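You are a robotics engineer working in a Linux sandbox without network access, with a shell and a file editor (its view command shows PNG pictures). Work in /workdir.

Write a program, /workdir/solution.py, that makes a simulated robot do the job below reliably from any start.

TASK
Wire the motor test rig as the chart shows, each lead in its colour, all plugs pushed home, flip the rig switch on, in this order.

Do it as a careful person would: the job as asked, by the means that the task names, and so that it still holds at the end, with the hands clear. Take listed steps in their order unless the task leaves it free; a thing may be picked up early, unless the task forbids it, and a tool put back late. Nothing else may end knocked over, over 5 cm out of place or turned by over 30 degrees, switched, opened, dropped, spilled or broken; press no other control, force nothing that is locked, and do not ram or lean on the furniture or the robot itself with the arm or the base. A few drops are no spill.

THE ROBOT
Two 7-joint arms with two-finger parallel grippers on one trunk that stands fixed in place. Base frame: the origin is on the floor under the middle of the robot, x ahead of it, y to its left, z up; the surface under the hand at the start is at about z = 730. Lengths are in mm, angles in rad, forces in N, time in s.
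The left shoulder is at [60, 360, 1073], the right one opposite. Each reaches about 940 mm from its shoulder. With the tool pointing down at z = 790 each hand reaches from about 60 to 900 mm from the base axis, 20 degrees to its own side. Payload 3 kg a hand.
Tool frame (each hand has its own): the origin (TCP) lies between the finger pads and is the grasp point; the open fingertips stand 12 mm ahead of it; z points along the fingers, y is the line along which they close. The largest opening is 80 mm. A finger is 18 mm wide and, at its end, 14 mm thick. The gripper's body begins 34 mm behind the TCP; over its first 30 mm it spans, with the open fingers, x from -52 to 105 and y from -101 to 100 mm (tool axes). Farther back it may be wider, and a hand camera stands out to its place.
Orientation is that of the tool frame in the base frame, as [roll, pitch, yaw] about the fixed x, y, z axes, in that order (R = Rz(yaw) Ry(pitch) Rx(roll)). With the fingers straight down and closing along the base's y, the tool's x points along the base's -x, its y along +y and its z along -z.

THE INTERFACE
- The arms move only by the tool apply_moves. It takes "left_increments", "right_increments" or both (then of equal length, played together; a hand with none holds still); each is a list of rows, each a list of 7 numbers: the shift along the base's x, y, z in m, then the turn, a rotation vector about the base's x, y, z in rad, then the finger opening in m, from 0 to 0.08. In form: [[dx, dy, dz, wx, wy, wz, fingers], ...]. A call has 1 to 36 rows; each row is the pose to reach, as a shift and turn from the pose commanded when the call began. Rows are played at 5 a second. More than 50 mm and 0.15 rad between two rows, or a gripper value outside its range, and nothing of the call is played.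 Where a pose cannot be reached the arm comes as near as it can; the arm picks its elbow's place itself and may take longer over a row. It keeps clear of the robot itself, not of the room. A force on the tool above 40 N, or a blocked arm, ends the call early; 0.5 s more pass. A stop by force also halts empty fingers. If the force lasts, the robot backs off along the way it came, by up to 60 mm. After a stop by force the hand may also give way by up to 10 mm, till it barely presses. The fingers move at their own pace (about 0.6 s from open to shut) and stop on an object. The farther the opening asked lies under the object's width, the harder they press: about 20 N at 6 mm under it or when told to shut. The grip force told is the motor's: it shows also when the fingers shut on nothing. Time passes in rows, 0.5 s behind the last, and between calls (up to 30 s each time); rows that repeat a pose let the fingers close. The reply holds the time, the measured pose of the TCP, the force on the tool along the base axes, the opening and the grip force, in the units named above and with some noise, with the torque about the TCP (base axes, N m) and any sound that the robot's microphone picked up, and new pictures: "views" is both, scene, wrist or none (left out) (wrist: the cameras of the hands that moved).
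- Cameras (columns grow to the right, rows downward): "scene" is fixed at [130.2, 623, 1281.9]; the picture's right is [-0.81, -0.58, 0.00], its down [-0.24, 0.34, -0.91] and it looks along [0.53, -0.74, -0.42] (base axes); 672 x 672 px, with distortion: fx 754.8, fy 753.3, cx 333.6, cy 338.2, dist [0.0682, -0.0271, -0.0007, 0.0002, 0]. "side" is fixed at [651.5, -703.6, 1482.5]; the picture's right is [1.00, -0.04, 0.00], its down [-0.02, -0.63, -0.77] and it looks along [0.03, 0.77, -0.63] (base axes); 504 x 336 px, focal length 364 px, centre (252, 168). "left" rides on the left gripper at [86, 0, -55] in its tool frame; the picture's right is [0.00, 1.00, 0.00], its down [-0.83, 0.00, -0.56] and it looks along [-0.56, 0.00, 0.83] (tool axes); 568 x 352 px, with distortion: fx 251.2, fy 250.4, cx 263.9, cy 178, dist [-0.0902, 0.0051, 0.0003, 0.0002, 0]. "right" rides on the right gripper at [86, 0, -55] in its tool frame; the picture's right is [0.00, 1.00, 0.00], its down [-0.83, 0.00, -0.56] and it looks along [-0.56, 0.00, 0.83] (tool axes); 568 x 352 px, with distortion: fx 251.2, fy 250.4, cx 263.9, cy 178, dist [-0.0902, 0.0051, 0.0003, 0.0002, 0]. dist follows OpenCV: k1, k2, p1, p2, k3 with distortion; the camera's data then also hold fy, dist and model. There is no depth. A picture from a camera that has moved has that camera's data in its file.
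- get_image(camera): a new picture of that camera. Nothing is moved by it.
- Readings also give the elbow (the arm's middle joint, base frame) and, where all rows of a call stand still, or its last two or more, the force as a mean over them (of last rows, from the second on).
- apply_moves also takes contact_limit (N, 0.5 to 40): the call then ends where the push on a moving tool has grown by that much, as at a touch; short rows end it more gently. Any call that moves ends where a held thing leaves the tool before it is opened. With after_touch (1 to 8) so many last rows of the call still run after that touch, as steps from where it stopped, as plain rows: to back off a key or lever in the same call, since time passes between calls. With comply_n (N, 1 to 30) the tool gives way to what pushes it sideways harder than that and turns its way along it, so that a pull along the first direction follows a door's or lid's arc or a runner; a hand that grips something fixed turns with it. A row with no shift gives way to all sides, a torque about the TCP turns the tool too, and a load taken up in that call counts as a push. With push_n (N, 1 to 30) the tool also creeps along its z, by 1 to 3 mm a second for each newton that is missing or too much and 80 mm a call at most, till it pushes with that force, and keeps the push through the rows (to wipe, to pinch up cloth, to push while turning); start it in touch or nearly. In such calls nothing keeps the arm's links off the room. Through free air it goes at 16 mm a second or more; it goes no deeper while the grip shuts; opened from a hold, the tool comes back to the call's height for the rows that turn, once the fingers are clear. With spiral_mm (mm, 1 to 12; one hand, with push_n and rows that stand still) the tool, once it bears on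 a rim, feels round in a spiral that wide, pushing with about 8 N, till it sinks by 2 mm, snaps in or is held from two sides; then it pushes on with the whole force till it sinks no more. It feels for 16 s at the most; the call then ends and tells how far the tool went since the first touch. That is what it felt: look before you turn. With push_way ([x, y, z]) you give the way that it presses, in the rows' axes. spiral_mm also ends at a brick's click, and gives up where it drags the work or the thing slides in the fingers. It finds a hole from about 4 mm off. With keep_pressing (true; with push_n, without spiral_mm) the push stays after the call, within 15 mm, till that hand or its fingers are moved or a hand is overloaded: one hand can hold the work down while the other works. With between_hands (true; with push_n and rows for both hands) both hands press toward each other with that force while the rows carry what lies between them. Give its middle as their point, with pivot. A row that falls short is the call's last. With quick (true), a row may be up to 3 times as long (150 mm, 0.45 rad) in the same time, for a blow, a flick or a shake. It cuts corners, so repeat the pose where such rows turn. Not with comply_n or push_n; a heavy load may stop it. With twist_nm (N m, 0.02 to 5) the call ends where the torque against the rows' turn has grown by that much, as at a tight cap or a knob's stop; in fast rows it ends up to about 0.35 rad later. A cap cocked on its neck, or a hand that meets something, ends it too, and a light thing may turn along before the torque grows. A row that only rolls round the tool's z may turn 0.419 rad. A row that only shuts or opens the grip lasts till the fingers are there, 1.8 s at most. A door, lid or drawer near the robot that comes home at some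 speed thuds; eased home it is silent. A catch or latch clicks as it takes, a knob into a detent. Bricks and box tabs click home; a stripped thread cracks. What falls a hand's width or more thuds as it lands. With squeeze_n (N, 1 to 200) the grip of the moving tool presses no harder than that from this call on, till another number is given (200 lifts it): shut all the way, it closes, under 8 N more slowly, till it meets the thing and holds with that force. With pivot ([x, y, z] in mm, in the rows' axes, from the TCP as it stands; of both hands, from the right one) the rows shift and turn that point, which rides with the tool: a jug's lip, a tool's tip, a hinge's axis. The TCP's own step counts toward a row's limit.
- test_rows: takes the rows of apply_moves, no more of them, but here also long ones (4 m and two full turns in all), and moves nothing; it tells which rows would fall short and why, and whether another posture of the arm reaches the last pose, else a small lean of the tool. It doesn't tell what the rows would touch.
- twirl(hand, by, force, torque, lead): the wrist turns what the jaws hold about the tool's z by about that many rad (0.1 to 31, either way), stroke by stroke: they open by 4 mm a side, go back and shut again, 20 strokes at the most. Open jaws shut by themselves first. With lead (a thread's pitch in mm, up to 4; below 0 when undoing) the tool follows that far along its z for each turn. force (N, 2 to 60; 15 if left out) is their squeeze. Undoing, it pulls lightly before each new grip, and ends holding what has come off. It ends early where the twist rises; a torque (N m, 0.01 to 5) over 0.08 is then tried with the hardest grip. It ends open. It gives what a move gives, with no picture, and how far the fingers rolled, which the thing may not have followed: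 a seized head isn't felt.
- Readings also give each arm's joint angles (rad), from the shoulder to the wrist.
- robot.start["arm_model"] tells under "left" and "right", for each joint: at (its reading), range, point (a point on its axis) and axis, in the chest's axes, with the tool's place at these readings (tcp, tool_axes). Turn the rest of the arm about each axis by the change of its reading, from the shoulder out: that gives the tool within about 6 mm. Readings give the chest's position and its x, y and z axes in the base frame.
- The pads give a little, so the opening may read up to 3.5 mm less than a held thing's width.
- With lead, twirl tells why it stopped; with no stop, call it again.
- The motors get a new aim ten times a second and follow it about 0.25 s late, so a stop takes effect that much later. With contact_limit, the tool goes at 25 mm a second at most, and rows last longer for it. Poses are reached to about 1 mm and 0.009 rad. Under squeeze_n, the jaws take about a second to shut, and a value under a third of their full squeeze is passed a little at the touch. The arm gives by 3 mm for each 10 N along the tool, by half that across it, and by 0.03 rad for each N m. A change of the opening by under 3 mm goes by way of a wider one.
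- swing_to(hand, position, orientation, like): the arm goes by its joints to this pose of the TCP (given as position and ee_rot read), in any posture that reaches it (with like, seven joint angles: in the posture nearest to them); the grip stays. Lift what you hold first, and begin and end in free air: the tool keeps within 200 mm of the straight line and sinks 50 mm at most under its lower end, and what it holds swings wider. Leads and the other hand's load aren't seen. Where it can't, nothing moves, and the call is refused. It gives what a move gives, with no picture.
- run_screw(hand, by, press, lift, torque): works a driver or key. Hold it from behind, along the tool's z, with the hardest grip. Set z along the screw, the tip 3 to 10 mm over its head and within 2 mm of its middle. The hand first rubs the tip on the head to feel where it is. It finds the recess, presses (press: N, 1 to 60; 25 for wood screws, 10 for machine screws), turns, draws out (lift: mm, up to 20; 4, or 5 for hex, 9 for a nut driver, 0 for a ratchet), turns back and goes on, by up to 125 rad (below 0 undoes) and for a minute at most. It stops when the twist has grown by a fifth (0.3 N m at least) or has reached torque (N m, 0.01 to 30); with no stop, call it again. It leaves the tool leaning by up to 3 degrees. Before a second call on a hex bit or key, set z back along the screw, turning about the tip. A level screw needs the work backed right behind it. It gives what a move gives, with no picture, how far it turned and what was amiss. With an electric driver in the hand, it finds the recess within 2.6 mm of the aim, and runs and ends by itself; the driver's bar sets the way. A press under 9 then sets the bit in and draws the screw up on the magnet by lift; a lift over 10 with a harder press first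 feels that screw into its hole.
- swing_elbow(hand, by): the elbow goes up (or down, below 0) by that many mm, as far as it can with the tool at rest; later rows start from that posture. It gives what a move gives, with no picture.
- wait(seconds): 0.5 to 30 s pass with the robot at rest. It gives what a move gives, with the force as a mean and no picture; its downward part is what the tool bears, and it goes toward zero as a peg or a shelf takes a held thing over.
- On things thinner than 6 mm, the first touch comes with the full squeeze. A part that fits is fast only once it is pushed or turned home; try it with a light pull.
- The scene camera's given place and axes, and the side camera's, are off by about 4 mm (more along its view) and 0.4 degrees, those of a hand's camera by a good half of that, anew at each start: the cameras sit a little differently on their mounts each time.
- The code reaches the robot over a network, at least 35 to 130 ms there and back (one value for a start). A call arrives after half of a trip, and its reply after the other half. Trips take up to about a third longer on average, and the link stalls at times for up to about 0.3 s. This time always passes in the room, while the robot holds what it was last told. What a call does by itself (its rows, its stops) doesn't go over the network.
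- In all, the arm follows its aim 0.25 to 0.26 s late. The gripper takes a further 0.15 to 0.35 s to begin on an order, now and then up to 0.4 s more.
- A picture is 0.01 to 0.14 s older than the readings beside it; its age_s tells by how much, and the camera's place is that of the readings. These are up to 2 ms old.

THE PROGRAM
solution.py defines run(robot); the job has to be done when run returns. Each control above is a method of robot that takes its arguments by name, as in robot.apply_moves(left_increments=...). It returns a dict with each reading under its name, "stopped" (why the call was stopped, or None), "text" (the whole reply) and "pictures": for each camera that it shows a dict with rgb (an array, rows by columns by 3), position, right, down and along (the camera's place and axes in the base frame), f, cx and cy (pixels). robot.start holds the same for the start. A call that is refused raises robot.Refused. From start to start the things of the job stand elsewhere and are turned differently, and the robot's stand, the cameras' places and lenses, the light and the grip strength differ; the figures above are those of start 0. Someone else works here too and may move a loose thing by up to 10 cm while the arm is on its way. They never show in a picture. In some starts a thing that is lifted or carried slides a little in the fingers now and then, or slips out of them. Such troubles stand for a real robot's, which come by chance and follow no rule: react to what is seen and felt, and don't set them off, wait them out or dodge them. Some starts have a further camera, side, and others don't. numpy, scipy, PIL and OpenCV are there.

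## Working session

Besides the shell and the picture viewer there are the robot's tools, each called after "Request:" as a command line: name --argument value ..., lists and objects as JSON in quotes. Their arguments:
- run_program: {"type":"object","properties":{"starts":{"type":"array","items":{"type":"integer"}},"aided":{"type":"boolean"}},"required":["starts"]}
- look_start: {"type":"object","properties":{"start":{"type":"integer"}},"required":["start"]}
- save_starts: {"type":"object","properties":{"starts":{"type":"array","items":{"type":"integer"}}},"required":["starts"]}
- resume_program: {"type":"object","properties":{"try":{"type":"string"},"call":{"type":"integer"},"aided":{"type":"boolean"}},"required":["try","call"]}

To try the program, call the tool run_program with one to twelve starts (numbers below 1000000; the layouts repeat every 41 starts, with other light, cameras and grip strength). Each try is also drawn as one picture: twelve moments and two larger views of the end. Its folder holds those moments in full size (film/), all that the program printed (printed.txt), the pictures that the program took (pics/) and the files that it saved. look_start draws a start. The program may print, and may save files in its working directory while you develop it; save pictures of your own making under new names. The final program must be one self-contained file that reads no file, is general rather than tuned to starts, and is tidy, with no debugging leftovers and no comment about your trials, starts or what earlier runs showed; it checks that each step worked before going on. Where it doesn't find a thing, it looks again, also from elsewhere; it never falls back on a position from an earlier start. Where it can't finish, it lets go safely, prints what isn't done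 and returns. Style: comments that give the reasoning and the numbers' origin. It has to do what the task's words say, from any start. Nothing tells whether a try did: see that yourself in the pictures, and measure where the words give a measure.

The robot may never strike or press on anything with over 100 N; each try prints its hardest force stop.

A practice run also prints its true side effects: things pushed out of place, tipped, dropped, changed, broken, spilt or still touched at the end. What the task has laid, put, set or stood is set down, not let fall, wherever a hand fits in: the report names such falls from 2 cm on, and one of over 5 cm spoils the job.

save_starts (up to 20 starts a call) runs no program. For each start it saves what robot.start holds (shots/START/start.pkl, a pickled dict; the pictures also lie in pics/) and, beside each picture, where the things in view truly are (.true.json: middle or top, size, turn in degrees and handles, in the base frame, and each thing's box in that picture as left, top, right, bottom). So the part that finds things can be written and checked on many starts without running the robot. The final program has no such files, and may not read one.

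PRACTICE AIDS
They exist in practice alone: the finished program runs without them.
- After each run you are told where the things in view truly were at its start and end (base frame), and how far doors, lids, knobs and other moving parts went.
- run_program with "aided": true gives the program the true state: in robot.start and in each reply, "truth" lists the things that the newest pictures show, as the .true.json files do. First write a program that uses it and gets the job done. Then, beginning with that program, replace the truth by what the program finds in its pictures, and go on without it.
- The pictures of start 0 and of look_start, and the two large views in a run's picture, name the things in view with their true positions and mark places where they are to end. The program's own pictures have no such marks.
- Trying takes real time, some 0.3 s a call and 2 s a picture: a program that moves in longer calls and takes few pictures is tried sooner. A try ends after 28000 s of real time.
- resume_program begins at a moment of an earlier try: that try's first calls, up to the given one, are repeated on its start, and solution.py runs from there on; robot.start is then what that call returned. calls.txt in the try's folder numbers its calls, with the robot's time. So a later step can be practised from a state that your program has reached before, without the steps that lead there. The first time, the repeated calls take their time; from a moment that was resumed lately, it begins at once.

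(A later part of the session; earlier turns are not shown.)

```bash
cd /workdir; cat src/p6_job.py
```

```text
from p5_plan import *
#---
# --------------------------------------------------------------------------------------
# The job
# --------------------------------------------------------------------------------------
# Wired leads hang down onto the bench in front of the sockets, over whatever lies there.  So
# each lead in turn is first laid in a lane beside the rig's end, where both its plugs stay in
# the open, and is wired from there.
LANE_Y = 250.0          # the inner plug is a finger's thickness outside the outermost socket
CARRY_Z = 90.0          # a carried plug passes over the wired leads
PLUG_WIDTHS, CABLE_WIDTHS = (8.5, 12.0), (1.3, 4.6)     # the pads give by up to 3.5 mm
MOST_TRIES = 12         # with one lead; three do if nothing goes wrong

# A way to move a lead: the hand, where it pinches the cable, its ways up and down, the outcome.
Move = namedtuple("Move", "cost hand index grasp lift path laid")


class Job:
    def __init__(self, robot):
        self.arms = Arms(robot)
        self.socket_views = []
        self.bench_edge = None
        self.wiring = {}                # colour: its two sockets
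        self.seated = set()             # sockets with a plug in them
        self.pushed_again = set()
        self.leads = {}                 # colour: Lead
        self.tries = dict.fromkeys(COLOURS, 0)
        self.mishaps = dict.fromkeys(COLOURS, 0)        # since the lead was last laid
        self.missed = []                # grasps that came to nothing
        self.taken_from = None          # where what the hand holds can be put back
        self.switched_on = False

    # ---- Looking ----------------------------------------------------------------------
    def locate_rig(self):
        """Find the rig, and learn from its sockets how each camera sits on its hand."""
        arms = self.arms
        for hand in SIDE:
            arms.hand = hand
            arms.park()
        views = []
        for spot in ((330, 60, 290), (330, -60, 290), (300, -260, 330), (300, 260, 330),
                     (420, 0, 330), (220, 0, 360)):
            views.append(arms.look_from(camera_pose(spot, 0, 0.1)).place(Frame(), np.zeros(6)))
            frame = find_rig(views) if len(views) > 1 else None
            if frame:
                break
        else:
            raise Trouble("the rig's sockets aren't to be seen")
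        arms.frame = frame
        for farther in (0, 40):
            for hand in sorted(SIDE, key=lambda h: h != arms.hand):
                for yaw, tilt, distance in ((-0.6, 0.15, 170), (0, 0.25, 200), (0.6, 0.15, 170),
                                            (0, -0.1, 160)):
                    # The sockets are to appear below the fingers, as central as reach allows.
                    back = (distance + farther) * tool_axes(yaw, tilt) @ [-0.44, 0, 0.9]
                    goals = [camera_pose([0, y * SIDE[hand], SOCKET_Z] - back, yaw, tilt)
                             for y in (60, 100, 140, 180, 20, -20, -60, -100)]
                    goal = min(goals, key=lambda g: max(arms.strain([g], hand), 0.5))
                    self.socket_views.append(arms.look_from(goal, hand))
            arms.frame, arms.mounts, agree = fit_rig(self.socket_views, arms.frame, arms.mounts,
                                                     BENCH_Z, 1.5)
            if min(agree.values()) >= 12:
                return
        raise Trouble("the rig's sockets can't be measured")

    def read_chart(self):
        for x, y, z, tilt in ((-170, 0, 200, 0.45), (-150, 70, 210, 0.5), (-150, -70, 210, 0.5),
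                              (-220, 0, 230, 0.55)):
            # The fingers hide a part of the chart, so the camera is turned on the spot.
            goals = [camera_pose((x, y, z), yaw, tilt) for yaw in (-0.25, 0.25)]
            hand = self.arms.easier_hand(goals)
            self.wiring = read_chart([self.arms.look_from(goal, hand) for goal in goals])
            if self.wiring:
                return
        raise Trouble("the chart can't be read")

    def look_down(self, spots):
        """Views from over the spots, at a height from which a pixel is under 1 mm."""
        goals = [camera_pose((x, y, 235), 0, -0.35) for x, y in spots]
        if self.arms.hand == "right":
            goals.reverse()
        return [self.arms.look_from(goal) for goal in goals]

    def look_over_bench(self, shift=0.0):
        """A zigzag of views, so that every point is seen from three places not in line."""
        return self.look_down([((-100, -255)[n % 2] + shift, y + shift / 2)
                               for n, y in enumerate(np.linspace(300, -275, 10))])

    def scene(self, views):
        return Scene(map(Sight, views), self.leads)

    def free_sockets(self, colour):
        return [socket for socket in self.wiring[colour] if socket not in self.seated]

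    def note(self, scene, colour):
        """Find the lead in the scene and remember it; None if it isn't there."""
        sockets = [socket for socket in self.wiring[colour] if socket in self.seated]
        lead = scene.lead(colour, self.bench_edge, sockets)
        self.leads.pop(colour, None)
        if lead:
            self.leads[colour] = lead
        print("  note", colour, lead and (np.round(lead.doubt, 2).tolist(), [p[:4].round(1).tolist() for p in lead.plugs], lead.curve[len(lead.curve) // 2].round().tolist()))  #dev
        return lead

    def survey(self, views=None):
        """Find all leads; if one is missing, look again from other places."""
        scene = self.scene(views or self.look_over_bench())
        if not all([self.note(scene, colour) for colour in COLOURS]):
            shift = 40.0 if sum(self.tries.values()) % 2 else -35.0
            scene = self.scene(self.look_over_bench(shift)
                               + self.look_down([(-30, 330), (-70, 250), (-190, 330)]))
            for colour in COLOURS:
                self.note(scene, colour)
        return scene

    def find(self, colour):
        """A fresh look at the loose ends of a lead: (lead, scene)."""
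        last = self.leads.get(colour)
        if last:
            x, y, _ = last.ends.mean(0) if last.plugs else last.curve[0]
            x, y = np.clip(x, -190, -50), np.clip(y, -290, 290)
            scene = self.scene(self.look_down([(x - 85, y + 70), (x - 5, y), (x - 85, y - 70)]))
            lead = self.note(scene, colour)
            if lead and len(lead.plugs) == len(self.free_sockets(colour)):
                return lead, scene
        scene = self.survey()
        return self.leads.get(colour), scene

    def measure_bench(self):
        """Find the bench's edge and feel its height where it is bare.  Returns the views."""
        arms = self.arms
        views = self.look_over_bench()
        self.bench_edge = find_bench_edge(views)
        scene = self.scene(views)
        spots = grid(np.arange(self.bench_edge + 30, -100, 10), np.arange(-200, 200, 10), [2.0])
        spots = spots.reshape(-1, 3)
        room = np.min([scene.gap(colour, spots) for colour in COLOURS], axis=0)
        for _ in range(3):
            spot = spots[room.argmax()]
            room[np.linalg.norm(spots - spot, axis=1) < 40] = 0
            goal = pose(spot + [0, 0, FINGER_TIP + 3])
            arms.use(arms.easier_hand([goal]))
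            if (arms.travel(at_height(goal, CARRY_Z), opening=0)
                    and arms.move(goal, contact_limit=5)
                    and not arms.move(shifted(goal, z=-12), step=1, contact_limit=3)):
                z = arms.reading("position")[2] - FINGER_TIP
                print("bench", z, arms.frame.origin, self.bench_edge)  #dev
                # Fingers that stopped on a cable would be 4 mm too high.
                if z < arms.frame.origin[2] + 3:
                    arms.frame, arms.mounts, _ = fit_rig(self.socket_views, arms.frame,
                                                         arms.mounts, z, 0.1)
                    return [view.place(arms.frame, arms.mounts[view.hand]) for view in views]
        raise Trouble("the bench can't be felt")

    # ---- Taking and letting go --------------------------------------------------------
    def holds(self, widths):
        return widths[0] < self.arms.reading("grip_width") < widths[1]

    def take(self, goal, opening, widths):
        """Come down by feel and shut the jaws; True if they hold a thing of the right width."""
        arms = self.arms
        near = shifted(goal, z=12)
        if arms.move(near, opening=opening, contact_limit=6):
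            arms.trim(near)
            # The last 3 mm at 5 mm/s, since the fingertips may graze the bench.
            arms.move(shifted(goal, z=3), step=3, contact_limit=4)
            for _ in range(2):
                if not arms.reply["stopped"] and arms.pose()[2] > goal[2] + 0.5:
                    arms.move(goal, step=1, contact_limit=4, settle=1)
        print("  take", (arms.pose() - arms.unwound(goal)).round(1), end=" ")  #dev
        # A finger that stands on a cable is 3 mm short of its place.
        if arms.miss(goal) < 4 and arms.pose()[2] < goal[2] + 2.2:
            arms.hold(3, opening=0, squeeze_n=200)
            print(arms.reading("grip_width"))  #dev
            if self.holds(widths):
                self.taken_from = arms.pose()
                return True
            self.let_go()
        print("FAILED")  #dev
        self.missed.append(goal)
        arms.rise()
        return False

    def grasp_cost(self, scene, colour, goal, opening):
        """0 for a grasp with room all round, 1 or more for one that is likely to fail."""
        if hits_rig(goal, opening, self.seated):
            return np.inf
        tried = sum(np.linalg.norm(goal[:2] - old[:2]) < 8 and abs(np.sin(goal[3] - old[3])) < 0.12
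                    for old in self.missed)
        return crowding(scene, colour, goal, opening) + 0.3 * tried

    def let_go(self):
        """Open just enough: wider, the fingers could wedge on something beside them."""
        self.arms.hold(3, opening=self.arms.reading("grip_width") + 8)
        self.taken_from = None

    def put_back(self):
        """Set down what the hand holds, where it was taken from."""
        arms = self.arms
        if self.taken_from is not None and arms.reading("grip_width") > CABLE_WIDTHS[0]:
            if arms.pose()[0] > -50 and arms.pose()[2] > 40:
                arms.move(shifted(arms.pose(), x=-30), contact_limit=15)        # off the sockets
            height = max(arms.pose()[2], CARRY_Z)
            if np.linalg.norm((arms.pose() - self.taken_from)[:2]) > 10:
                arms.move(at_height(arms.pose(), height), at_height(self.taken_from, height),
                          contact_limit=10)
            arms.move(shifted(self.taken_from, z=2), contact_limit=5)
        self.let_go()
        arms.rise()

    # ---- Moving a lead by its cable ---------------------------------------------------
    def others(self, colour, free):
        """The other leads that have one of these numbers of loose ends."""
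        return [lead for other, lead in self.leads.items()
                if other != colour and len(self.free_sockets(other)) in free]

    def side(self, colour):
        return 1.0 if SOCKET_Y[list(self.wiring[colour])].mean() > 0 else -1.0

    def in_lane(self, colour):
        return laid_lead(colour, self.bench_edge + 20, LANE_Y * self.side(colour))

    def covers(self, colour, lead):
        """1 if the colour's lead, once wired, will hang where the other one is to be pinched."""
        x, y, _ = lead.curve[len(lead.curve) // 2]
        low, high = sorted(SOCKET_Y[list(self.wiring[colour])])
        return ramp(x, -LOOP_REACH - 35, -LOOP_REACH - 10) * (low - 20 < y < high + 20)

    def landing(self, lead):
        """Where the second plug of a lead in its lane comes to lie when the first is wired.

        The cable draws it back, by 30 mm from the lane's usual place and by more from nearer
        the rig, until it is 243 mm from the socket that is farther from the lane.
        """
        side = self.side(lead.colour)
        x = max(0.6 * np.mean([plug[0] for plug in lead.plugs]) - 82, -200)
        inner = (side * SOCKET_Y[list(self.wiring[lead.colour])]).min()
        return loose_end(lead.colour, x, side * (inner + np.sqrt(243 ** 2 - x ** 2)), side)

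    def landing_cost(self, lead):
        """0 if there will be room for the fingers and the hand at that place."""
        end = self.landing(lead)
        plug = end.plugs[0]
        return (0.7 * nearness(end, self.others(lead.colour, [1, 2]), spare=12)
                + 0.3 * hits_rig(*plug_grasp(plug, plug[3]), self.seated))

    def hindrance(self, lead):
        """How much a loose lead is in the way of the others that are still to be wired."""
        costs = [nearness(other, [lead], spare=20) for other in self.others(lead.colour, [1])]
        for other in self.others(lead.colour, [2]):
            laid = self.in_lane(other.colour)
            costs.append(self.covers(other.colour, lead) + max(
                nearness(laid, [lead]), 0.7 * nearness(self.landing(laid), [lead], spare=12)))
        return max(costs, default=0.0)

    def lies_ready(self, lead):
        """Whether a loose lead lies in its lane, with room round the plug that goes in last."""
        if len(lead.plugs) < 2 or self.mishaps[lead.colour] > 1:
            return False
        side, leeway = self.side(lead.colour), 1 + 0.1 * self.tries[lead.colour]
        outer = max(lead.plugs, key=lambda plug: side * plug[1])
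        return (all(abs(plug[3]) < leeway and self.bench_edge + 70 < plug[0] < -55
                    for plug in lead.plugs)
                and LANE_Y - 20 < side * outer[1] < LANE_Y + 75
                and nearness(lead, self.others(lead.colour, [1, 2])) < 0.7 * leeway)

    def cable_holds(self, lead, scene, costs):
        """(cost, index, pose) for the places where the cable can be pinched, of {index: cost}."""
        holds = []
        for index, cost in costs.items():
            misfit = scene.cable_misfit(lead.colour, lead.curve[index - 1:index + 2]).mean()
            for goal in cable_grasps(lead, index) if misfit < 2.5 else ():
                crowded = self.grasp_cost(scene, lead.colour, goal, CABLE_OPENING)
                # Two cables between the pads feel like one.
                if crowded < 0.9:
                    holds.append((cost + crowded + 0.3 * max(misfit - 1, 0), index, goal))
        return sorted(holds, key=lambda hold: hold[0])[:12]

    def bend_holds(self, lead, scene):
        """The bend is in the middle of the cable; held elsewhere, the lead comes to lie askew."""
        middle = CABLE_LENGTH / CABLE_STEP / 2
        return self.cable_holds(lead, scene, {
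            n: min(0.07 * abs(n - middle), 0.3 + 0.03 * abs(n - middle))
            for n in range(4, len(lead.curve) - 4) if abs(n - middle) < 8 or n % 2})

    def places(self, lead, aside):
        """(cost, lead as laid) for places in the lead's lane or, with aside, in nobody's way."""
< truncated lines 288-385 >
...ht = bool(scene.lying_over(lead.colour, end)) or (curve[16:][crossing, 2] > 9).any()
            for askew in (0, 0.15, -0.15, 0.3, -0.3, 0.45, -0.45) if plug[2] < 45 else ():
                grasp, opening = plug_grasp(plug, plug[3] + askew)
                cost = (self.grasp_cost(scene, lead.colour, grasp, opening) + 0.6 * abs(askew)
                        + 0.6 * caught + 2 * max(abs(plug[4]) - 0.2, 0))
                for socket, hand in product(sockets, SIDE):
                    yield (cost + self.arms.effort([grasp, socket_pose(socket)], hand)
                           + self.order_cost(lead, number, socket, sockets),
                           hand, plug, askew, socket)

    @staticmethod
    def order_cost(lead, number, socket, sockets):
        """The other plug swings round on the spot if the first is taken well away from it."""
        if len(lead.plugs) == 1:
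            return 0.0
        other = lead.plugs[1 - number]
        side = np.sign(lead.plugs[number][1] - other[1])
        crossed = side * (SOCKET_Y[socket] - SOCKET_Y[sockets].mean()) < 0
        return 0.3 * crossed + ramp(side * (SOCKET_Y[socket] - other[1]), 125, -60)

    def push_home(self):
        """Push the held plug into the socket in front of it.  The spring takes about 9 N."""
        arms = self.arms
        arms.hold(10, push_n=16, push_way=arms.frame.axes[:, 0].tolist(), spiral_mm=6)
        return "snap" in str(arms.reply.get("heard"))

    def present(self, colour, socket, plug):
        """Carry the plug that was just taken to its socket and look how it sits in the fingers.

        Returns the pose in which it would be home, or None.
        """
        arms = self.arms
        grasp = arms.pose()
        in_hand = (plug[:3] - grasp[:3]) @ arms.axes() * [1, 0, 1]          # the jaws centre it
        # From there the camera has the next 80 mm of bench behind the plug; it should be bare.
        lying = np.vstack([other.points for other in self.others(colour, [0, 1, 2])] + [SOCKETS])
        # Far beyond the socket, the hand would drag the other plug out of the lane.
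        nearby = SOCKET_Y[socket] + self.side(colour) * np.array([0, 10, 20, -10, 35])
        y = max(nearby, key=lambda y: min(
            distances(grid(np.arange(-130, -50, 15), [y]), lying[:, :2]).min(), 18))
        show = pose([-135, y, CARRY_Z], 0, -0.3)
        if not (arms.move(at_height(grasp, CARRY_Z), contact_limit=8) and self.holds(PLUG_WIDTHS)
                and arms.move(show, step=15, settle=1, views="wrist") and self.holds(PLUG_WIDTHS)):
            print("  LOST", arms.reply["stopped"], arms.reading("grip_width"))  #dev
            return None
        here = arms.pose()
        guess = np.r_[here[:3] + arms.axes() @ in_hand, here[3], plug[4] + here[4] - grasp[4]]
        plug = held_plug(arms.view(), colour, guess)
        print("  held", guess.round(3).tolist(), plug is not None and (plug - guess).round(2))  #dev
        if plug is None:
            return None
        tilt = here[4] - plug[4]
        shoulder = tool_axes(0, tilt) @ ((on_plug(plug, 0) - here[:3]) @ arms.axes())
        # The push tips the hand back by 0.02; a little more is allowed for clearing the motor.
        for lean in (0.015, 0.04, 0.07):
            home = pose(SOCKETS[socket] - shoulder, 0, tilt + lean)
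            if not hits_rig(home, 10, (), margin=0.5):
                return home if tilt < 0.65 else None
        return None

    def insert(self, home):
        """True once the held plug has snapped in."""
        arms = self.arms
        front = shifted(home, x=-PIN_LENGTH - 6)
        if not (arms.move(at_height(shifted(front, x=-15), CARRY_Z - 10), step=25)
                and arms.move(front, contact_limit=6) and self.holds(PLUG_WIDTHS)):
            return False
        arms.trim(front)
        for _ in range(2):
            if self.push_home():
                return True
            # Over 5 degrees askew, the pin jams halfway in.  Then the hand has found the hole
            # too high or too low, and has to swing round the socket's mouth.
            here = arms.pose()
            print("  jam", (here - home).round(2))  #dev
            short, high = home[0] - here[0], here[2] - home[2]
            pitch = np.clip(high / (GRIP_BEHIND + short), -0.25, 0.25)
            straight = pose([here[0], here[1], home[2] - 7 * pitch ** 2], 0, here[4] + pitch)
            if (short > PIN_LENGTH - 3 or hits_rig(shifted(straight, short), 10, (), margin=0)
                    or not arms.move(straight, step=10, contact_limit=15)):
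                return False
        return self.push_home()

    def leave_socket(self):
        self.let_go()
        self.arms.move(shifted(self.arms.pose(), -4, 0, 35), contact_limit=8)

    def plug_in(self, lead, scene):
        """Wire one end of a lead that has just been looked at; True if it snapped in."""
        arms, colour = self.arms, lead.colour
        self.tries[colour] += 1
        self.mishaps[colour] += 1
        plan = min(self.plan_plug(lead, scene), key=lambda p: p[0], default=None)
        # The longer a lead has resisted, the tighter a grasp is worth trying.
        if not plan or plan[0] > 0.7 + 0.12 * self.tries[colour]:
            print("  no plan", colour, plan and round(float(plan[0]), 2))  #dev
            self.mishaps[colour] += 1
            return False
        _, hand, plug, askew, socket = plan
        print(arms.reply["t"], "wire", colour, socket, hand, round(plan[0], 2), askew)  #dev
        grasp, opening = plug_grasp(plug, plug[3] + askew)
        closer = Sight(arms.look_from(shifted(grasp, z=CARRY_Z), hand, opening))
        seen, _ = Scene(scene.sights + [closer] * 2, self.leads).fit_plug(colour, plug)
        # Someone may have moved it meanwhile.
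        if Scene([closer] * 3, self.leads).plug_misfit(colour, seen[None])[0] > 0.5:
            print("  not there", Scene([closer] * 3, {}).plug_misfit(colour, seen[None]))  #dev
            return False
        if not self.take(*plug_grasp(seen, seen[3] + askew), PLUG_WIDTHS):
            return False
        home = self.present(colour, socket, seen)
        if home is None or not self.insert(home):
            print("  NOT IN", home, arms.pose().round(2), arms.reply["stopped"])  #dev
            self.put_back()
            return False
        print("  in", (arms.pose() - home).round(1), home[4].round(2))  #dev
        self.leave_socket()
        self.seated.add(socket)
        self.leads[colour] = Lead(colour, [p for p in lead.plugs if p is not plug], lead.curve)
        self.mishaps[colour] = 0
        return True

    # ---- What to do next --------------------------------------------------------------
    def options(self, lead, scene):
        """(cost, move, for good) for a loose lead; without a move it is wired as it lies."""
        colour = lead.colour
        waiting = self.others(colour, [2])
        # Lifted from under another loose lead, it would drag that one along.
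        over = scene.lying_over(colour, lead.points) & {other.colour for other in waiting}
        cost = 0.15 * self.tries[colour] + 0.7 * len(over)
        covering = sum(1.3 * self.covers(colour, other)
                       + 0.2 * self.covers(colour, self.landing(self.in_lane(other.colour)))
                       for other in waiting)
        if self.lies_ready(lead):
            return [(cost + covering + self.landing_cost(lead), None, True)]
        holds = self.bend_holds(lead, scene)
        options = [(cost + 4.0, None, False)]
        for aside in (False, True) if holds and self.hindrance(lead) > 0.3 else (False,):
            move = min(self.plan_whole(lead, holds, self.places(lead, aside)),
                       key=lambda m: m.cost, default=None)
            if move:
                options.append((cost + move.cost + (0.6 if aside else covering), move, not aside))
        print("   ", colour, over or "", [round(float(o[0]), 2) for o in options[1:]], round(covering, 2))  #dev
        return options

    def begin_lead(self, colours, scene):
        """Bring the easiest of the loose leads to its lane and wire one end of it."""
        options = [(*option, self.leads[colour]) for colour in colours if colour in self.leads
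                   for option in self.options(self.leads[colour], scene)]
        for colour in set(colours) - set(self.leads):
            self.tries[colour] += 1 if options else 4
        if not options:
            return
        _, move, for_good, lead = min(options, key=lambda option: option[0])
        if move and not (self.move_lead(lead, move) and for_good):
            return
        found, scene = self.find(lead.colour)
        if not found:
            self.tries[lead.colour] += 1
        elif not move or self.lies_ready(found):
            self.plug_in(found, scene)

    def finish_lead(self, colour):
        """Wire the second end of a lead.  After two mishaps it has to lie differently."""
        lead, scene = self.find(colour)
        if not lead:
            self.tries[colour] += 4
        elif self.mishaps[colour] < 2:
            self.plug_in(lead, scene)
        else:
            move = min(self.plan_half(lead, scene), key=lambda m: m.cost, default=None)
            near = [other.colour for other in self.others(colour, [2])
                    if nearness(lead, [other]) > 0.3]
            # Rather than an awkward move of this lead, a loose one makes room for it.
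            if near and not (move and move.cost < 0.7 + 0.2 * self.tries[colour]):
                lead, move = self.plan_aside(near)
            self.mishaps[colour] = 0 if move and self.move_lead(lead, move) else 1

    def plan_aside(self, colours):
        """(lead, move) for the easiest way to get one of these loose leads out of the way."""
        scene = self.survey()
        leads = [self.leads[colour] for colour in colours if colour in self.leads]
        plans = [(lead, move) for lead in leads for move in self.plan_whole(
            lead, self.bend_holds(lead, scene), self.places(lead, aside=True))]
        return min(plans, key=lambda plan: plan[1].cost, default=(None, None))

    def wire(self, views=None):
        while True:
            colours = [c for c in COLOURS if self.free_sockets(c) and self.tries[c] < MOST_TRIES]
            begun = [c for c in colours if len(self.free_sockets(c)) == 1]
            if begun:
                self.finish_lead(begun[0])
            elif colours:
                self.begin_lead(colours, self.survey(views))
            else:
                return
            views = None

    def plug_gaps(self):
        """{socket: mm that its plug stands out, None if it has none}, seen from straight above."""
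        arms = self.arms
        gaps = dict.fromkeys(range(len(SOCKETS)))
        for x, ys in ((-30, (150, 50, -50, -150)), (-45, (190, 100, 0, -100, -190))):
            ys = ys[::-1] if arms.hand == "right" else ys
            scene = self.scene([arms.look_from(camera_pose((x, y, 225), np.pi, -0.3)) for y in ys])
            gaps.update({socket: scene.plug_gap(colour, socket) for colour in COLOURS
                         for socket in self.wiring[colour] if gaps[socket] is None})
            if all(gaps[socket] is not None for socket in self.seated):
                break
        return gaps

    def check_plugs(self):
        """True if all ten plugs are home.  Those that stand out are pushed again."""
        arms = self.arms
        gaps = self.plug_gaps()
        print("gaps", [g if g is None else float(g) for g in gaps.values()])  #dev
        self.seated = {socket for socket, gap in gaps.items() if gap is not None}
        # The gaps are good to 2 mm, and a pin that hasn't snapped in stands out by 7 mm or more.
        loose = [s for s in self.seated if gaps[s] > (4 if s in self.pushed_again else 2.3)]
        for socket in loose:
            goal = socket_pose(socket, gaps[socket])
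            arms.use(arms.easier_hand([goal]))
            if arms.travel(shifted(goal, z=45), opening=20) and self.take(goal, 20, PLUG_WIDTHS):
                self.push_home()
                self.leave_socket()
                self.pushed_again.add(socket)
        return len(self.seated) == len(SOCKETS) and not loose

    # ---- The switch -------------------------------------------------------------------
    def find_knob(self):
        for x, z in ((-95, 205), (-120, 230), (-70, 230)):
            y = knob_y(self.arms.look_from(camera_pose((x, KNOB[1] - KNOB_TRAVEL / 2, z), 0, 0.2)))
            print("knob", y)  #dev
            if y is not None:
                return y
        raise Trouble("the switch isn't to be seen")

    def switch_on(self):
        """Slide the knob with the shut fingers.  It moves at 3 N; at 6 N it is at its stop."""
        arms = self.arms
        y = self.find_knob()
        for push in (6, 9, 12):
            # The fingers are 14 mm thick and the knob reaches 7 mm from its middle.
            beside = pose([KNOB[0], y + 28, KNOB[2] + 10], 0, 0.3)
            arms.use(arms.easier_hand([beside]))
            if arms.travel(shifted(beside, z=40), opening=0) and arms.move(beside, contact_limit=5):
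                arms.trim(beside)
                arms.move(shifted(beside, y=-14 - KNOB_TRAVEL), step=1.2, contact_limit=push)
                print("  switch", arms.pose().round(1), arms.reading("force"), arms.reply.get("heard"))  #dev
                arms.move(shifted(arms.pose(), y=5, z=20), contact_limit=10)
            y = self.find_knob()
            if y < KNOB[1] - 0.8 * KNOB_TRAVEL:
                self.switched_on = True
                return
        raise Trouble("the switch doesn't stay on")

    # ---- All of it --------------------------------------------------------------------
    def do(self):
        self.locate_rig()
        self.read_chart()
        self.wire(self.measure_bench())
        for _ in range(3):
            if self.check_plugs():
                self.switch_on()
                return
            # A plug that had no room may have it now that the others are wired.
            self.tries = dict.fromkeys(COLOURS, 0)
            self.wire()
        raise Trouble("not all plugs could be pushed home")

    def clear_hands(self):
        if self.taken_from is not None:
            self.put_back()
        self.arms.park()

    def report(self):
        if self.switched_on:
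            return "Done: all five leads are wired as the chart shows, and the rig is on."
        empty = [name for socket, name in enumerate(SOCKET_NAMES) if socket not in self.seated]
        return ("Not done: " + (f"no plug is home in {', '.join(empty)}; " if empty else "")
                + "the rig isn't switched on.")


def run(robot):
    job = Job(robot)
    for step in (job.do, job.clear_hands):
        try:
            step()
        except (Trouble, robot.Refused) as trouble:
            print("Stopped:", trouble)
    print(job.report())
```

```bash
cd /workdir; sed -n 284,390p src/p6_job.py; ls runs/018_start75; grep -h "^  in " runs/01[578]_*/dev.txt | tr -d '[]' | awk '{print $2, $4, $NF}' | sort -n | head -20; grep -h gaps runs/01[578]_*/dev.txt
```

```text
            for n in range(4, len(lead.curve) - 4) if abs(n - middle) < 8 or n % 2})

    def places(self, lead, aside):
        """(cost, lead as laid) for places in the lead's lane or, with aside, in nobody's way."""
        colour = lead.colour
        lane = LANE_Y * self.side(colour)
        places = []
        # Farther forward, for a rig so near that the bench's edge is under the shoulder.
        for ahead, y in product((0, 20, 40, 55), np.arange(-255, 256, 15) if aside
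                                else lane * np.array([0.9, 0.95, 1.0, 1.04])):
            laid = laid_lead(colour, self.bench_edge + 20 + ahead, y)
            cost = 0.003 * ahead + nearness(laid, self.others(colour, [0, 1, 2]))
            if aside:
                cost += self.hindrance(laid)
            else:
                cost += self.landing_cost(laid) + 0.006 * abs(y - lane)
            places.append((cost, laid))
        return sorted(places, key=lambda place: place[0])[:16]

    def plan_whole(self, lead, holds, places):
        """Ways to lift a loose lead by its bend and lay it in one of the places."""
        arms = self.arms
        covered = nearness(lead, self.others(lead.colour, [0, 1])) > 0.8
        for (hold_cost, index, grasp), (place_cost, laid), hand, yaw in product(
                holds, places, SIDE, (np.pi / 2, -np.pi / 2)):
            end = pose([*laid.curve[30, :2], tcp_height(0) + 2], yaw)
            path = laying_path(end, LEAD_SPAN + 30 + abs(CABLE_STEP * index - CABLE_LENGTH / 2))
            # Leaning the hand draws its wrist in, where the arm would be stretched.
            lean = min((0.0, 0.3, -0.3), key=lambda tilt: max(
                arms.strain([path[0] + [0, 0, 0, 0, tilt]], hand), 0.6))
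            path = [p + [0, 0, 0, 0, lean * part] for p, part in zip(path, (1, 0.8, 0.5, 0.2, 0))]
            top = path[0][2] + 45               # the pins pass over the plugs in the sockets
            lift = [arms.off_shoulder(p, hand)
                    for p in lifting_path(grasp, lead, covered, self.bench_edge, top)]
            turn = abs(arms.unwound(grasp, hand)[3] - arms.unwound(end, hand)[3])
            effort = arms.effort([grasp, lift[-1], path[0], end], hand)
            yield Move(place_cost + hold_cost + 0.04 * turn + effort, hand, index, grasp, lift,
                       [at_height(path[0], top)] + path, laid)

    def plan_half(self, lead, scene):
        """Ways to bring the loose end of a half-wired lead into the open, pointing sideways."""
        arms = self.arms
        socket = next(s for s in self.wiring[lead.colour] if s in self.seated)
        holds = self.cable_holds(lead, scene, {n: 0.04 * abs(n - 6) for n in range(3, 26)})
        for side, aside, x in product((1, -1), range(70, 280, 40), (-135, -175, -205, -235)):
            laid = loose_end(lead.colour, x, SOCKET_Y[socket] + side * aside, side)
            plug = laid.plugs[0]
            # The plug lags behind the hand by up to 20 mm, so it needs more room than usual.
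            place_cost = (nearness(laid, self.others(lead.colour, [0, 1, 2]), spare=20)
                          + 3 * ramp(abs(plug[1]), 270, 300))
            for (hold_cost, index, grasp), hand in product(holds, SIDE):
                spot = on_plug(plug, PLUG_LENGTH + CABLE_STEP * index)
                if np.linalg.norm(spot - lead.curve[-1]) > CABLE_LENGTH - CABLE_STEP * index - 25:
                    continue
                backwards = heading(grasp[3]) @ (lead.curve[index - 2] - lead.curve[index + 2]) < 0
                end = pose([*spot[:2], tcp_height(0) + 3], plug[3] + np.pi * backwards)
                turn = abs(arms.unwound(grasp, hand)[3] - arms.unwound(end, hand)[3])
                high = CARRY_Z + 2 * index
                path = [shifted(end, 0, side * 2 * index, high - end[2]), shifted(end, z=50), end]
                # The longer the free end, the less it follows a turn of the hand.
                cost = place_cost + hold_cost + (0.1 + 0.01 * index) * turn
                yield Move(cost + arms.effort([grasp, end], hand), hand, index, grasp,
                           [at_height(grasp, high)], path, laid)

    def move_lead(self, lead, move):
        """Pinch a lead's cable and lay it as planned; True if it got there."""
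        arms = self.arms
        self.tries[lead.colour] += 1
        print(arms.reply["t"], "move", lead.colour, move.hand, round(move.cost, 2), move.index, move.grasp.round(1), len(move.lift), move.path[-1].round(1))  #dev
        # Someone may have moved it meanwhile.
        closer = arms.look_from(shifted(move.grasp, z=CARRY_Z), move.hand, CABLE_OPENING)
        piece = lead.curve[move.index - 1:move.index + 2]
        if self.scene([closer]).cable_misfit(lead.colour, piece).mean() > 3.5:
            print("  not there")  #dev
            return False
        if not self.take(move.grasp, CABLE_OPENING, CABLE_WIDTHS):
            return False
        # Slowly and by feel: what lies on the lead has to slide off, and wired leads don't give.
        if not (arms.move(*move.lift, contact_limit=8) and self.holds(CABLE_WIDTHS)
                and arms.move(*move.path[:2], step=22, settle=2) and self.holds(CABLE_WIDTHS)):
            print("  LOST", arms.reply["stopped"], arms.reading("grip_width"))  #dev
            self.put_back()
            return False
        # A hard pinch flattens the bend and spreads the legs.
        arms.move(*move.path[1:-1], step=15, squeeze_n=3)
        arms.move(move.path[-1], contact_limit=8)
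        self.let_go()
        arms.hold(2, opening=18, squeeze_n=200)
        arms.rise()
        self.leads[lead.colour], self.mishaps[lead.colour] = move.laid, 0
        return True

    # ---- Plugging in ------------------------------------------------------------------
    def plan_plug(self, lead, scene):
        """(cost, hand, plug, askew, socket) for the ways to wire a plug of a lead."""
        sockets = self.free_sockets(lead.colour)
        for number, plug in enumerate(lead.plugs):
            curve = lead.curve[::-1] if number else lead.curve
            # Whatever passes over the plug's end of the lead would twist it in the fingers.
            end = np.r_[on_plug(plug, np.arange(-10.0, 30, 3)[:, None]), curve[:8]]
            crossing = distances(curve[16:, :2], end[:, :2]) < 5
            caught = bool(scene.lying_over(lead.colour, end)) or (curve[16:][crossing, 2] > 9).any()
            for askew in (0, 0.15, -0.15, 0.3, -0.3, 0.45, -0.45) if plug[2] < 45 else ():
                grasp, opening = plug_grasp(plug, plug[3] + askew)
                cost = (self.grasp_cost(scene, lead.colour, grasp, opening) + 0.6 * abs(askew)
                        + 0.6 * caught + 2 * max(abs(plug[4]) - 0.2, 0))
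                for socket, hand in product(sockets, SIDE):
calls.txt
dev.txt
film
film.png
log.pkl
pics
printed.txt
solution.py
-2.8 -0.4 0.2
-2.7 -1.7 0.12
-2.4 -0.3 0.07
-2.4 0.1 0.19
-2.3 -0.1 0.16
-2.3 1.9 -0.06
-2.1 -0. 0.22
-2. -0. 0.19
-2. -0.3 0.23
-2. -0.9 0.31
-1.9 -0.3 0.18
-1.8 2. 0.23
-1.7 -0.1 0.13
-1.7 -0.1 0.2
-1.7 -0.6 0.2
-1.7 0.7 0.12
-1.6 -0.4 0.23
-1.6 -1.3 0.31
-1.5 0.1 0.2
-1.5 0.3 0.2
gaps [0.25, 2.0, 0.0, 0.5, -0.25, 1.25, -0.25, -0.5, -0.25, 0.5]
gaps [0.0, 1.5, 0.0, 0.75, 0.0, 0.75, 0.0, -0.5, 0.0, 1.5]
gaps [0.0, 2.25, 0.25, 0.75, 0.25, 1.5, 0.5, 0.0, 0.5, 2.25]
gaps [0.25, 1.75, 0.0, 0.75, -0.25, 1.0, 0.25, None, 0.5, 0.5]
gaps [0.5, 1.75, 0.25, 0.5, 0.0, 1.0, 0.25, None, 0.5, 1.0]
gaps [0.5, 1.25, 0.25, 0.75, 0.0, 1.0, 0.25, None, 0.5, 1.0]
gaps [0.0, 1.25, 0.0, 0.75, 0.0, 1.25, 0.25, -0.25, 0.5, 0.75]
gaps [0.0, 1.25, 0.5, -0.25, 0.0, 0.0, 0.0, -0.75, 0.0, 0.75]
gaps [-0.25, 1.5, -0.25, 0.75, -0.25, 0.75, -0.25, -0.5, 0.0, -0.25]
gaps [0.0, 0.75, 0.0, 0.5, -0.25, 0.75, 0.0, -0.5, 0.25, 1.0]
gaps [-0.25, 0.25, -0.5, 0.25, -0.5, 1.0, -0.5, -1.0, -0.5, 1.5]
gaps [-0.25, 1.75, -0.25, 1.75, -0.25, 0.75, 0.0, -0.5, 0.0, 1.25]
gaps [0.0, 2.0, -0.25, 0.5, -0.5, 0.75, 0.25, -0.75, 0.5, 1.25]
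gaps [-0.25, 1.5, -0.25, 0.75, -0.25, 0.75, -0.25, -0.75, 0.25, 1.0]
gaps [-0.75, 1.0, -1.0, 0.5, -1.0, 0.5, -1.0, -1.5, -0.75, 0.25]
gaps [-0.75, 0.5, -1.0, -0.25, -1.0, -0.25, -1.0, -1.25, -0.5, 0.75]
gaps [-1.0, 0.75, -1.0, 0.25, -0.75, 0.5, -0.75, -0.75, -0.5, 0.5]
gaps [-0.75, 0.75, -0.5, -0.25, -0.75, 1.25, -0.5, -1.0, -0.25, 0.75]
gaps [0.25, 2.25, 0.25, 1.75, -0.25, 1.75, 0.0, -0.75, 0.0, 1.25]
gaps [0.5, 0.75, 0.25, 0.25, 0.0, 1.25, 0.0, -0.75, 0.0, 1.75]
gaps [0.0, 1.25, -0.25, 0.25, -0.5, 1.0, -0.25, -1.0, -0.25, 0.75]
gaps [0.25, 2.25, 0.0, 0.25, 0.0, 1.0, 0.25, -0.25, 0.0, 1.5]
gaps [0.5, 2.75, 0.5, 1.0, 0.25, 1.5, 0.5, 0.0, 1.0, 2.75]
gaps [-0.5, -2.0, -0.5, 0.0, -0.5, 1.25, -0.25, -1.0, 0.0, 0.75]
gaps [-0.75, 0.5, -0.75, 0.5, -0.75, 0.75, -0.5, -0.75, 0.0, 0.75]
gaps [-0.25, 1.25, -0.25, 0.75, -0.5, 1.25, 0.0, -0.75, 0.5, -0.75]
gaps [0.25, 1.25, 0.0, 0.25, -0.25, 0.75, 0.0, -0.75, 0.25, 1.25]
gaps [0.0, 1.5, 0.0, 0.75, 0.0, 0.25, 0.25, -0.5, 0.5, 1.0]
gaps [0.0, 1.0, -0.25, 0.0, -0.25, 0.5, -0.25, -1.0, 0.25, 1.0]
gaps [-1.5, -1.25, -1.25, 0.0, -1.25, 0.25, -0.75, -1.25, -0.25, -1.75]
gaps [-1.0, 0.0, -1.25, -0.75, -1.5, 0.0, -1.25, -1.75, -1.0, 0.75]
gaps [-0.5, 0.5, -0.75, -0.5, -1.0, 0.0, -0.75, -1.0, -0.25, 0.5]
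gaps [-1.0, 1.25, -0.75, 0.0, -0.75, 1.0, -0.5, -1.0, 0.25, -0.75]
gaps [0.0, 1.5, 0.0, 0.0, -0.25, 1.25, 0.0, -0.75, 0.25, 1.0]
gaps [0.25, 1.75, 0.25, 0.75, -0.25, 1.25, 0.0, -0.5, 0.0, 1.5]
gaps [-0.5, 1.75, -0.5, 0.5, -0.75, 0.75, -0.25, -1.0, 0.0, 0.25]
gaps [0.0, 0.75, 0.0, -0.5, -0.25, -0.25, 0.0, 0.75, 0.25, 1.25]
gaps [0.5, 2.0, 0.25, 1.5, 0.0, 1.5, 0.25, -0.5, 0.5, 1.5]
```

```bash
cd /workdir; cat src/p4_arms.py; cat tmp/calls.py
```

```text
from p3_scene import *
#---
# --------------------------------------------------------------------------------------
# The arms.  A pose is [X, Y, Z, yaw, tilt] of the TCP in the rig frame.
# --------------------------------------------------------------------------------------
SHOULDER = np.array([60.0, 360.0])            # given, for the left arm
PARKING = np.array([430.0, 540.0, 1030.0])    # base frame; clear of the other arm's work
TRAVEL_Z = 140.0                              # fingertips above the motor, the tallest part
OPEN = 80.0


def pose(position, yaw=0.0, tilt=0.0):
    return np.r_[position, yaw, tilt].astype(float)


def shifted(old, x=0.0, y=0.0, z=0.0):
    return old + [x, y, z, 0, 0]


def at_height(old, z):
    return shifted(old, z=z - old[2])


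def camera_pose(position, yaw, tilt):
    """The pose that puts the hand's camera at the position."""
    return pose(np.asarray(position) - tool_axes(yaw, tilt) @ CAMERA_IN_TOOL, yaw, tilt)


class Arms:
    """Moves one hand at a time; the other is parked, since the hands are 200 mm wide."""

    def __init__(self, robot):
        self.robot, self.reply = robot, robot.start
        self.frame = Frame((0, 0, BENCH_Z))
        self.mounts = {hand: np.zeros(6) for hand in SIDE}
        self.hand, self.opening = None, OPEN

    def reading(self, name, hand=None):
        return self.reply[f"{hand or self.hand}_{name}"]

    def axes(self, hand=None):
        """The tool's axes in the rig frame."""
        in_base = Rotation.from_euler("xyz", self.reading("ee_rot", hand)).as_matrix()
        return self.frame.axes.T @ in_base

    def pose(self, hand=None):
        axes = self.axes(hand)
        return self.unwound(pose(self.frame.from_base(self.reading("position", hand)),
                                 np.arctan2(-axes[0, 1], axes[1, 1]), np.arcsin(-axes[2, 0])), hand)

    def from_shoulder(self, position, hand):
        return self.frame.to_base(position)[:2] - SHOULDER * [1, SIDE[hand]]

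    def easy_yaw(self, goal, hand):
        """The yaw that leaves the last joint in the middle of its range (from arm_model)."""
        x, y = self.from_shoulder(goal[:3], hand)
        return np.arctan2(y, x) - self.frame.yaw - SIDE[hand] * np.pi / 4

    def unwound(self, goal, hand=None):
        """The same pose, with the yaw that the wrist reaches without passing its stop."""
        middle = self.easy_yaw(goal, hand or self.hand)
        return pose(goal[:3], middle + wrap(goal[3] - middle), goal[4])

    def strain(self, poses, hand):
        """0 where all poses are well in the arm's reach, 1 at its limits."""
        worst = 0.0
        for goal in poses:
            # From arm_model: the wrist is 207 mm behind the TCP.  The elbow is straight with it
            # 800 mm from the shoulder and at its stop at 290 mm, where the wrist flips over.
            wrist = goal[:3] - 207 * tool_axes(*goal[3:])[:, 2]
            reach = np.linalg.norm(self.from_shoulder(wrist, hand))
            twist = abs(wrap(goal[3] - self.easy_yaw(goal, hand)))      # its stop is at 2.86
            worst = max(worst, (reach - 700) / 80, (380 - reach) / 62, (twist - 2.2) / 0.55)
        return worst

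    def off_shoulder(self, goal, hand):
        """The pose, moved outwards if it is too near the shoulder."""
        out = self.from_shoulder(goal[:3], hand)
        return shifted(goal, *unit(out) @ self.frame.axes[:2, :2] * max(345 - np.hypot(*out), 0))

    def effort(self, poses, hand):
        """What it costs to use the hand: little in easy reach, steeply more at the limits."""
        return 0.4 * self.strain(poses, hand) ** 4 + 0.08 * (hand != self.hand)

    def easier_hand(self, poses):
        return min(SIDE, key=lambda hand: self.effort(poses, hand))

    def rows(self, poses, opening):
        """The poses as rows for apply_moves."""
        here, to_base = self.pose()[:3], self.frame.axes
        return [[*(to_base @ (goal[:3] - here) / 1000),
                 *(to_base @ self.turn_to(goal).as_rotvec()), opening / 1000] for goal in poses]

    def turn_to(self, goal):
        return Rotation.from_matrix(tool_axes(*goal[3:]) @ self.axes().T)

    def steps(self, path, length, turn):
        """The path, cut into steps of at most that length and turn."""
        poses, last = [], self.pose()
        for goal in map(self.unwound, path):
            change = goal - last
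            count = max(np.linalg.norm(change[:3]) / length, np.abs(change[3:]).sum() / turn)
            leg = np.linspace(last, goal, int(count) + 2)
            # A straight line may pass too near the shoulder: bow it outwards.
            out = np.array([self.from_shoulder(p[:3], self.hand) for p in leg])
            reach = np.linalg.norm(out, axis=1)
            short = np.maximum(min(reach[0], reach[-1], 400) - reach, 0)
            leg[:, :2] += (unit(out) * short[:, None]) @ self.frame.axes[:2, :2]
            poses += list(leg[1:])
            last = goal
        return poses

    def play(self, rows, **options):
        self.reply = self.robot.apply_moves(**{self.hand + "_increments": rows}, **options)
        return not self.reply["stopped"]

    def hold(self, count, opening=None, **options):
        self.opening = self.opening if opening is None else opening
        return self.play([[0.0] * 6 + [self.opening / 1000]] * count, **options)

    def move(self, *path, opening=None, step=40.0, settle=0, views="none", **options):
        """Go through the poses, step mm a row.  False if stopped or fallen short."""
        self.opening = self.opening if opening is None else opening
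        poses = self.steps(path, step, 0.13 * min(step / 25, 1))
        while poses:
            # A call has at most 36 rows, and its rotation vectors must stay under half a turn.
            count = next((n for n, p in enumerate(poses)
                          if n == 32 or abs(p[3] - poses[0][3]) > 2.3), len(poses))
            part, poses = poses[:count], poses[count:]
            rows = self.rows(part + part[-1:] * (0 if poses else settle), self.opening)
            if not self.play(rows, views="none" if poses else views, **options):
                return False
        return self.miss(path[-1]) < 8

    def miss(self, goal):
        """How far the hand is from a pose, in mm; a turn counts as at 60 mm from the TCP."""
        return max(np.linalg.norm(self.pose()[:3] - goal[:3]), 60 * self.turn_to(goal).magnitude())

    def trim(self, goal):
        """Take out the millimetre or so that friction leaves after a move."""
        for _ in range(2):
            if self.miss(goal) > 0.8:
                self.move(goal, settle=1)

    def rise(self):
        """Straight up, by feel; if a cable has caught the hand, give it slack and slip out."""
        for way in ((0, 0), (25, 0), (-50, 0), (25, 30), (0, -60), (0, 30)):
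            here = self.pose()
            if here[2] > TRAVEL_Z - 5:
                return
            if any(way):
                aside = about_z(here[3]) @ [*way, -np.clip(here[2] - 75, 0, 25)]
                aside[0] = min(aside[0], max(-60 - here[0], 0))         # never into the rig
                self.move(shifted(here, *aside), contact_limit=5)
            self.move(at_height(self.pose(), TRAVEL_Z), contact_limit=4 if way != (0, 30) else 12)
        if self.pose()[2] < TRAVEL_Z - 20:
            raise Trouble(f"the {self.hand} hand is caught and can't rise")

    def travel(self, goal, **options):
        """To a pose in free air, over the top of everything."""
        self.rise()
        over = [at_height(goal, TRAVEL_Z)] if goal[2] < TRAVEL_Z else []
        return self.move(*over, goal, **options)

    def park(self):
        if self.hand:
            spot = PARKING * [1, SIDE[self.hand], 1]
            self.rise()
            # First high enough for the things that stand beside the rig.
            self.move(at_height(self.pose(), max(self.pose()[2], 220)),
                      pose(self.frame.from_base(spot), -self.frame.yaw), opening=OPEN)
            if self.contorted() or np.linalg.norm(self.reading("position") - spot) > 30:
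                with suppress(self.robot.Refused):
                    self.reply = self.robot.swing_to(
                        hand=self.hand, position=spot.tolist(), orientation=[np.pi, 0.0, np.pi],
                        like=list(self.robot.start[self.hand + "_joint angles"]))
            if np.linalg.norm(self.reading("position") - spot) > 60:
                raise Trouble(f"the {self.hand} hand doesn't get out of the way")
        self.hand = None

    def contorted(self):
        """Whether the arm has left its elbow-up posture, in which joints 3 and 5 are near 0."""
        return np.abs(self.reading("joint angles"))[[2, 4]].max() > 1.5

    def use(self, hand):
        if hand != self.hand or self.contorted():
            self.park()
            self.hand, self.opening = hand, OPEN

    def view(self):
        return View(self.reply, self.hand).place(self.frame, self.mounts[self.hand])

    def look_from(self, goal, hand=None, opening=OPEN):
        """A picture from the pose, or from as near to it as the arm gets."""
        self.use(hand or self.easier_hand([goal]))
        self.travel(goal, opening=opening, settle=2, views="wrist")
        if self.hand not in self.reply["pictures"]:
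            self.hold(2, views="wrist")
        return self.view()
import sys; sys.path.insert(0,'tmp')
from lg import *
L=load(sys.argv[1]); lo,hi=(map(float,sys.argv[2].split(',')) if len(sys.argv)>2 else (0,1e9))
for i,r in enumerate(L):
    if 't' not in r or not lo<=r['t']<=hi: continue
    h=r['hand']; f=Frame(*r['frame']); A=Rotation.from_euler('xyz',r[h+'_ee_rot']).as_matrix()
    st='<'.join([s for s in r['stack'] if s not in('play','run','call','<listcomp>','<module>')][:3])
    rows=r['kw'].get(h+'_increments',[])
    print(i+1,r['t'],h[0],st,len(rows),f.from_base(r[h+'_position']),'%.2f %.2f'%(np.arctan2(-A[0,1],A[1,1]),np.arcsin(-A[2,0])),'g',r[h+'_grip_width'],'F',np.array(r[h+'_force']),
          (np.round(r[h+'_joint angles'],1) if len(sys.argv)>3 else ''),(r['stopped'] or '')[:70],r.get('heard',''),[l[:150] for l in r['text'].split('\n') if 'short' in l][:1] or '')
```

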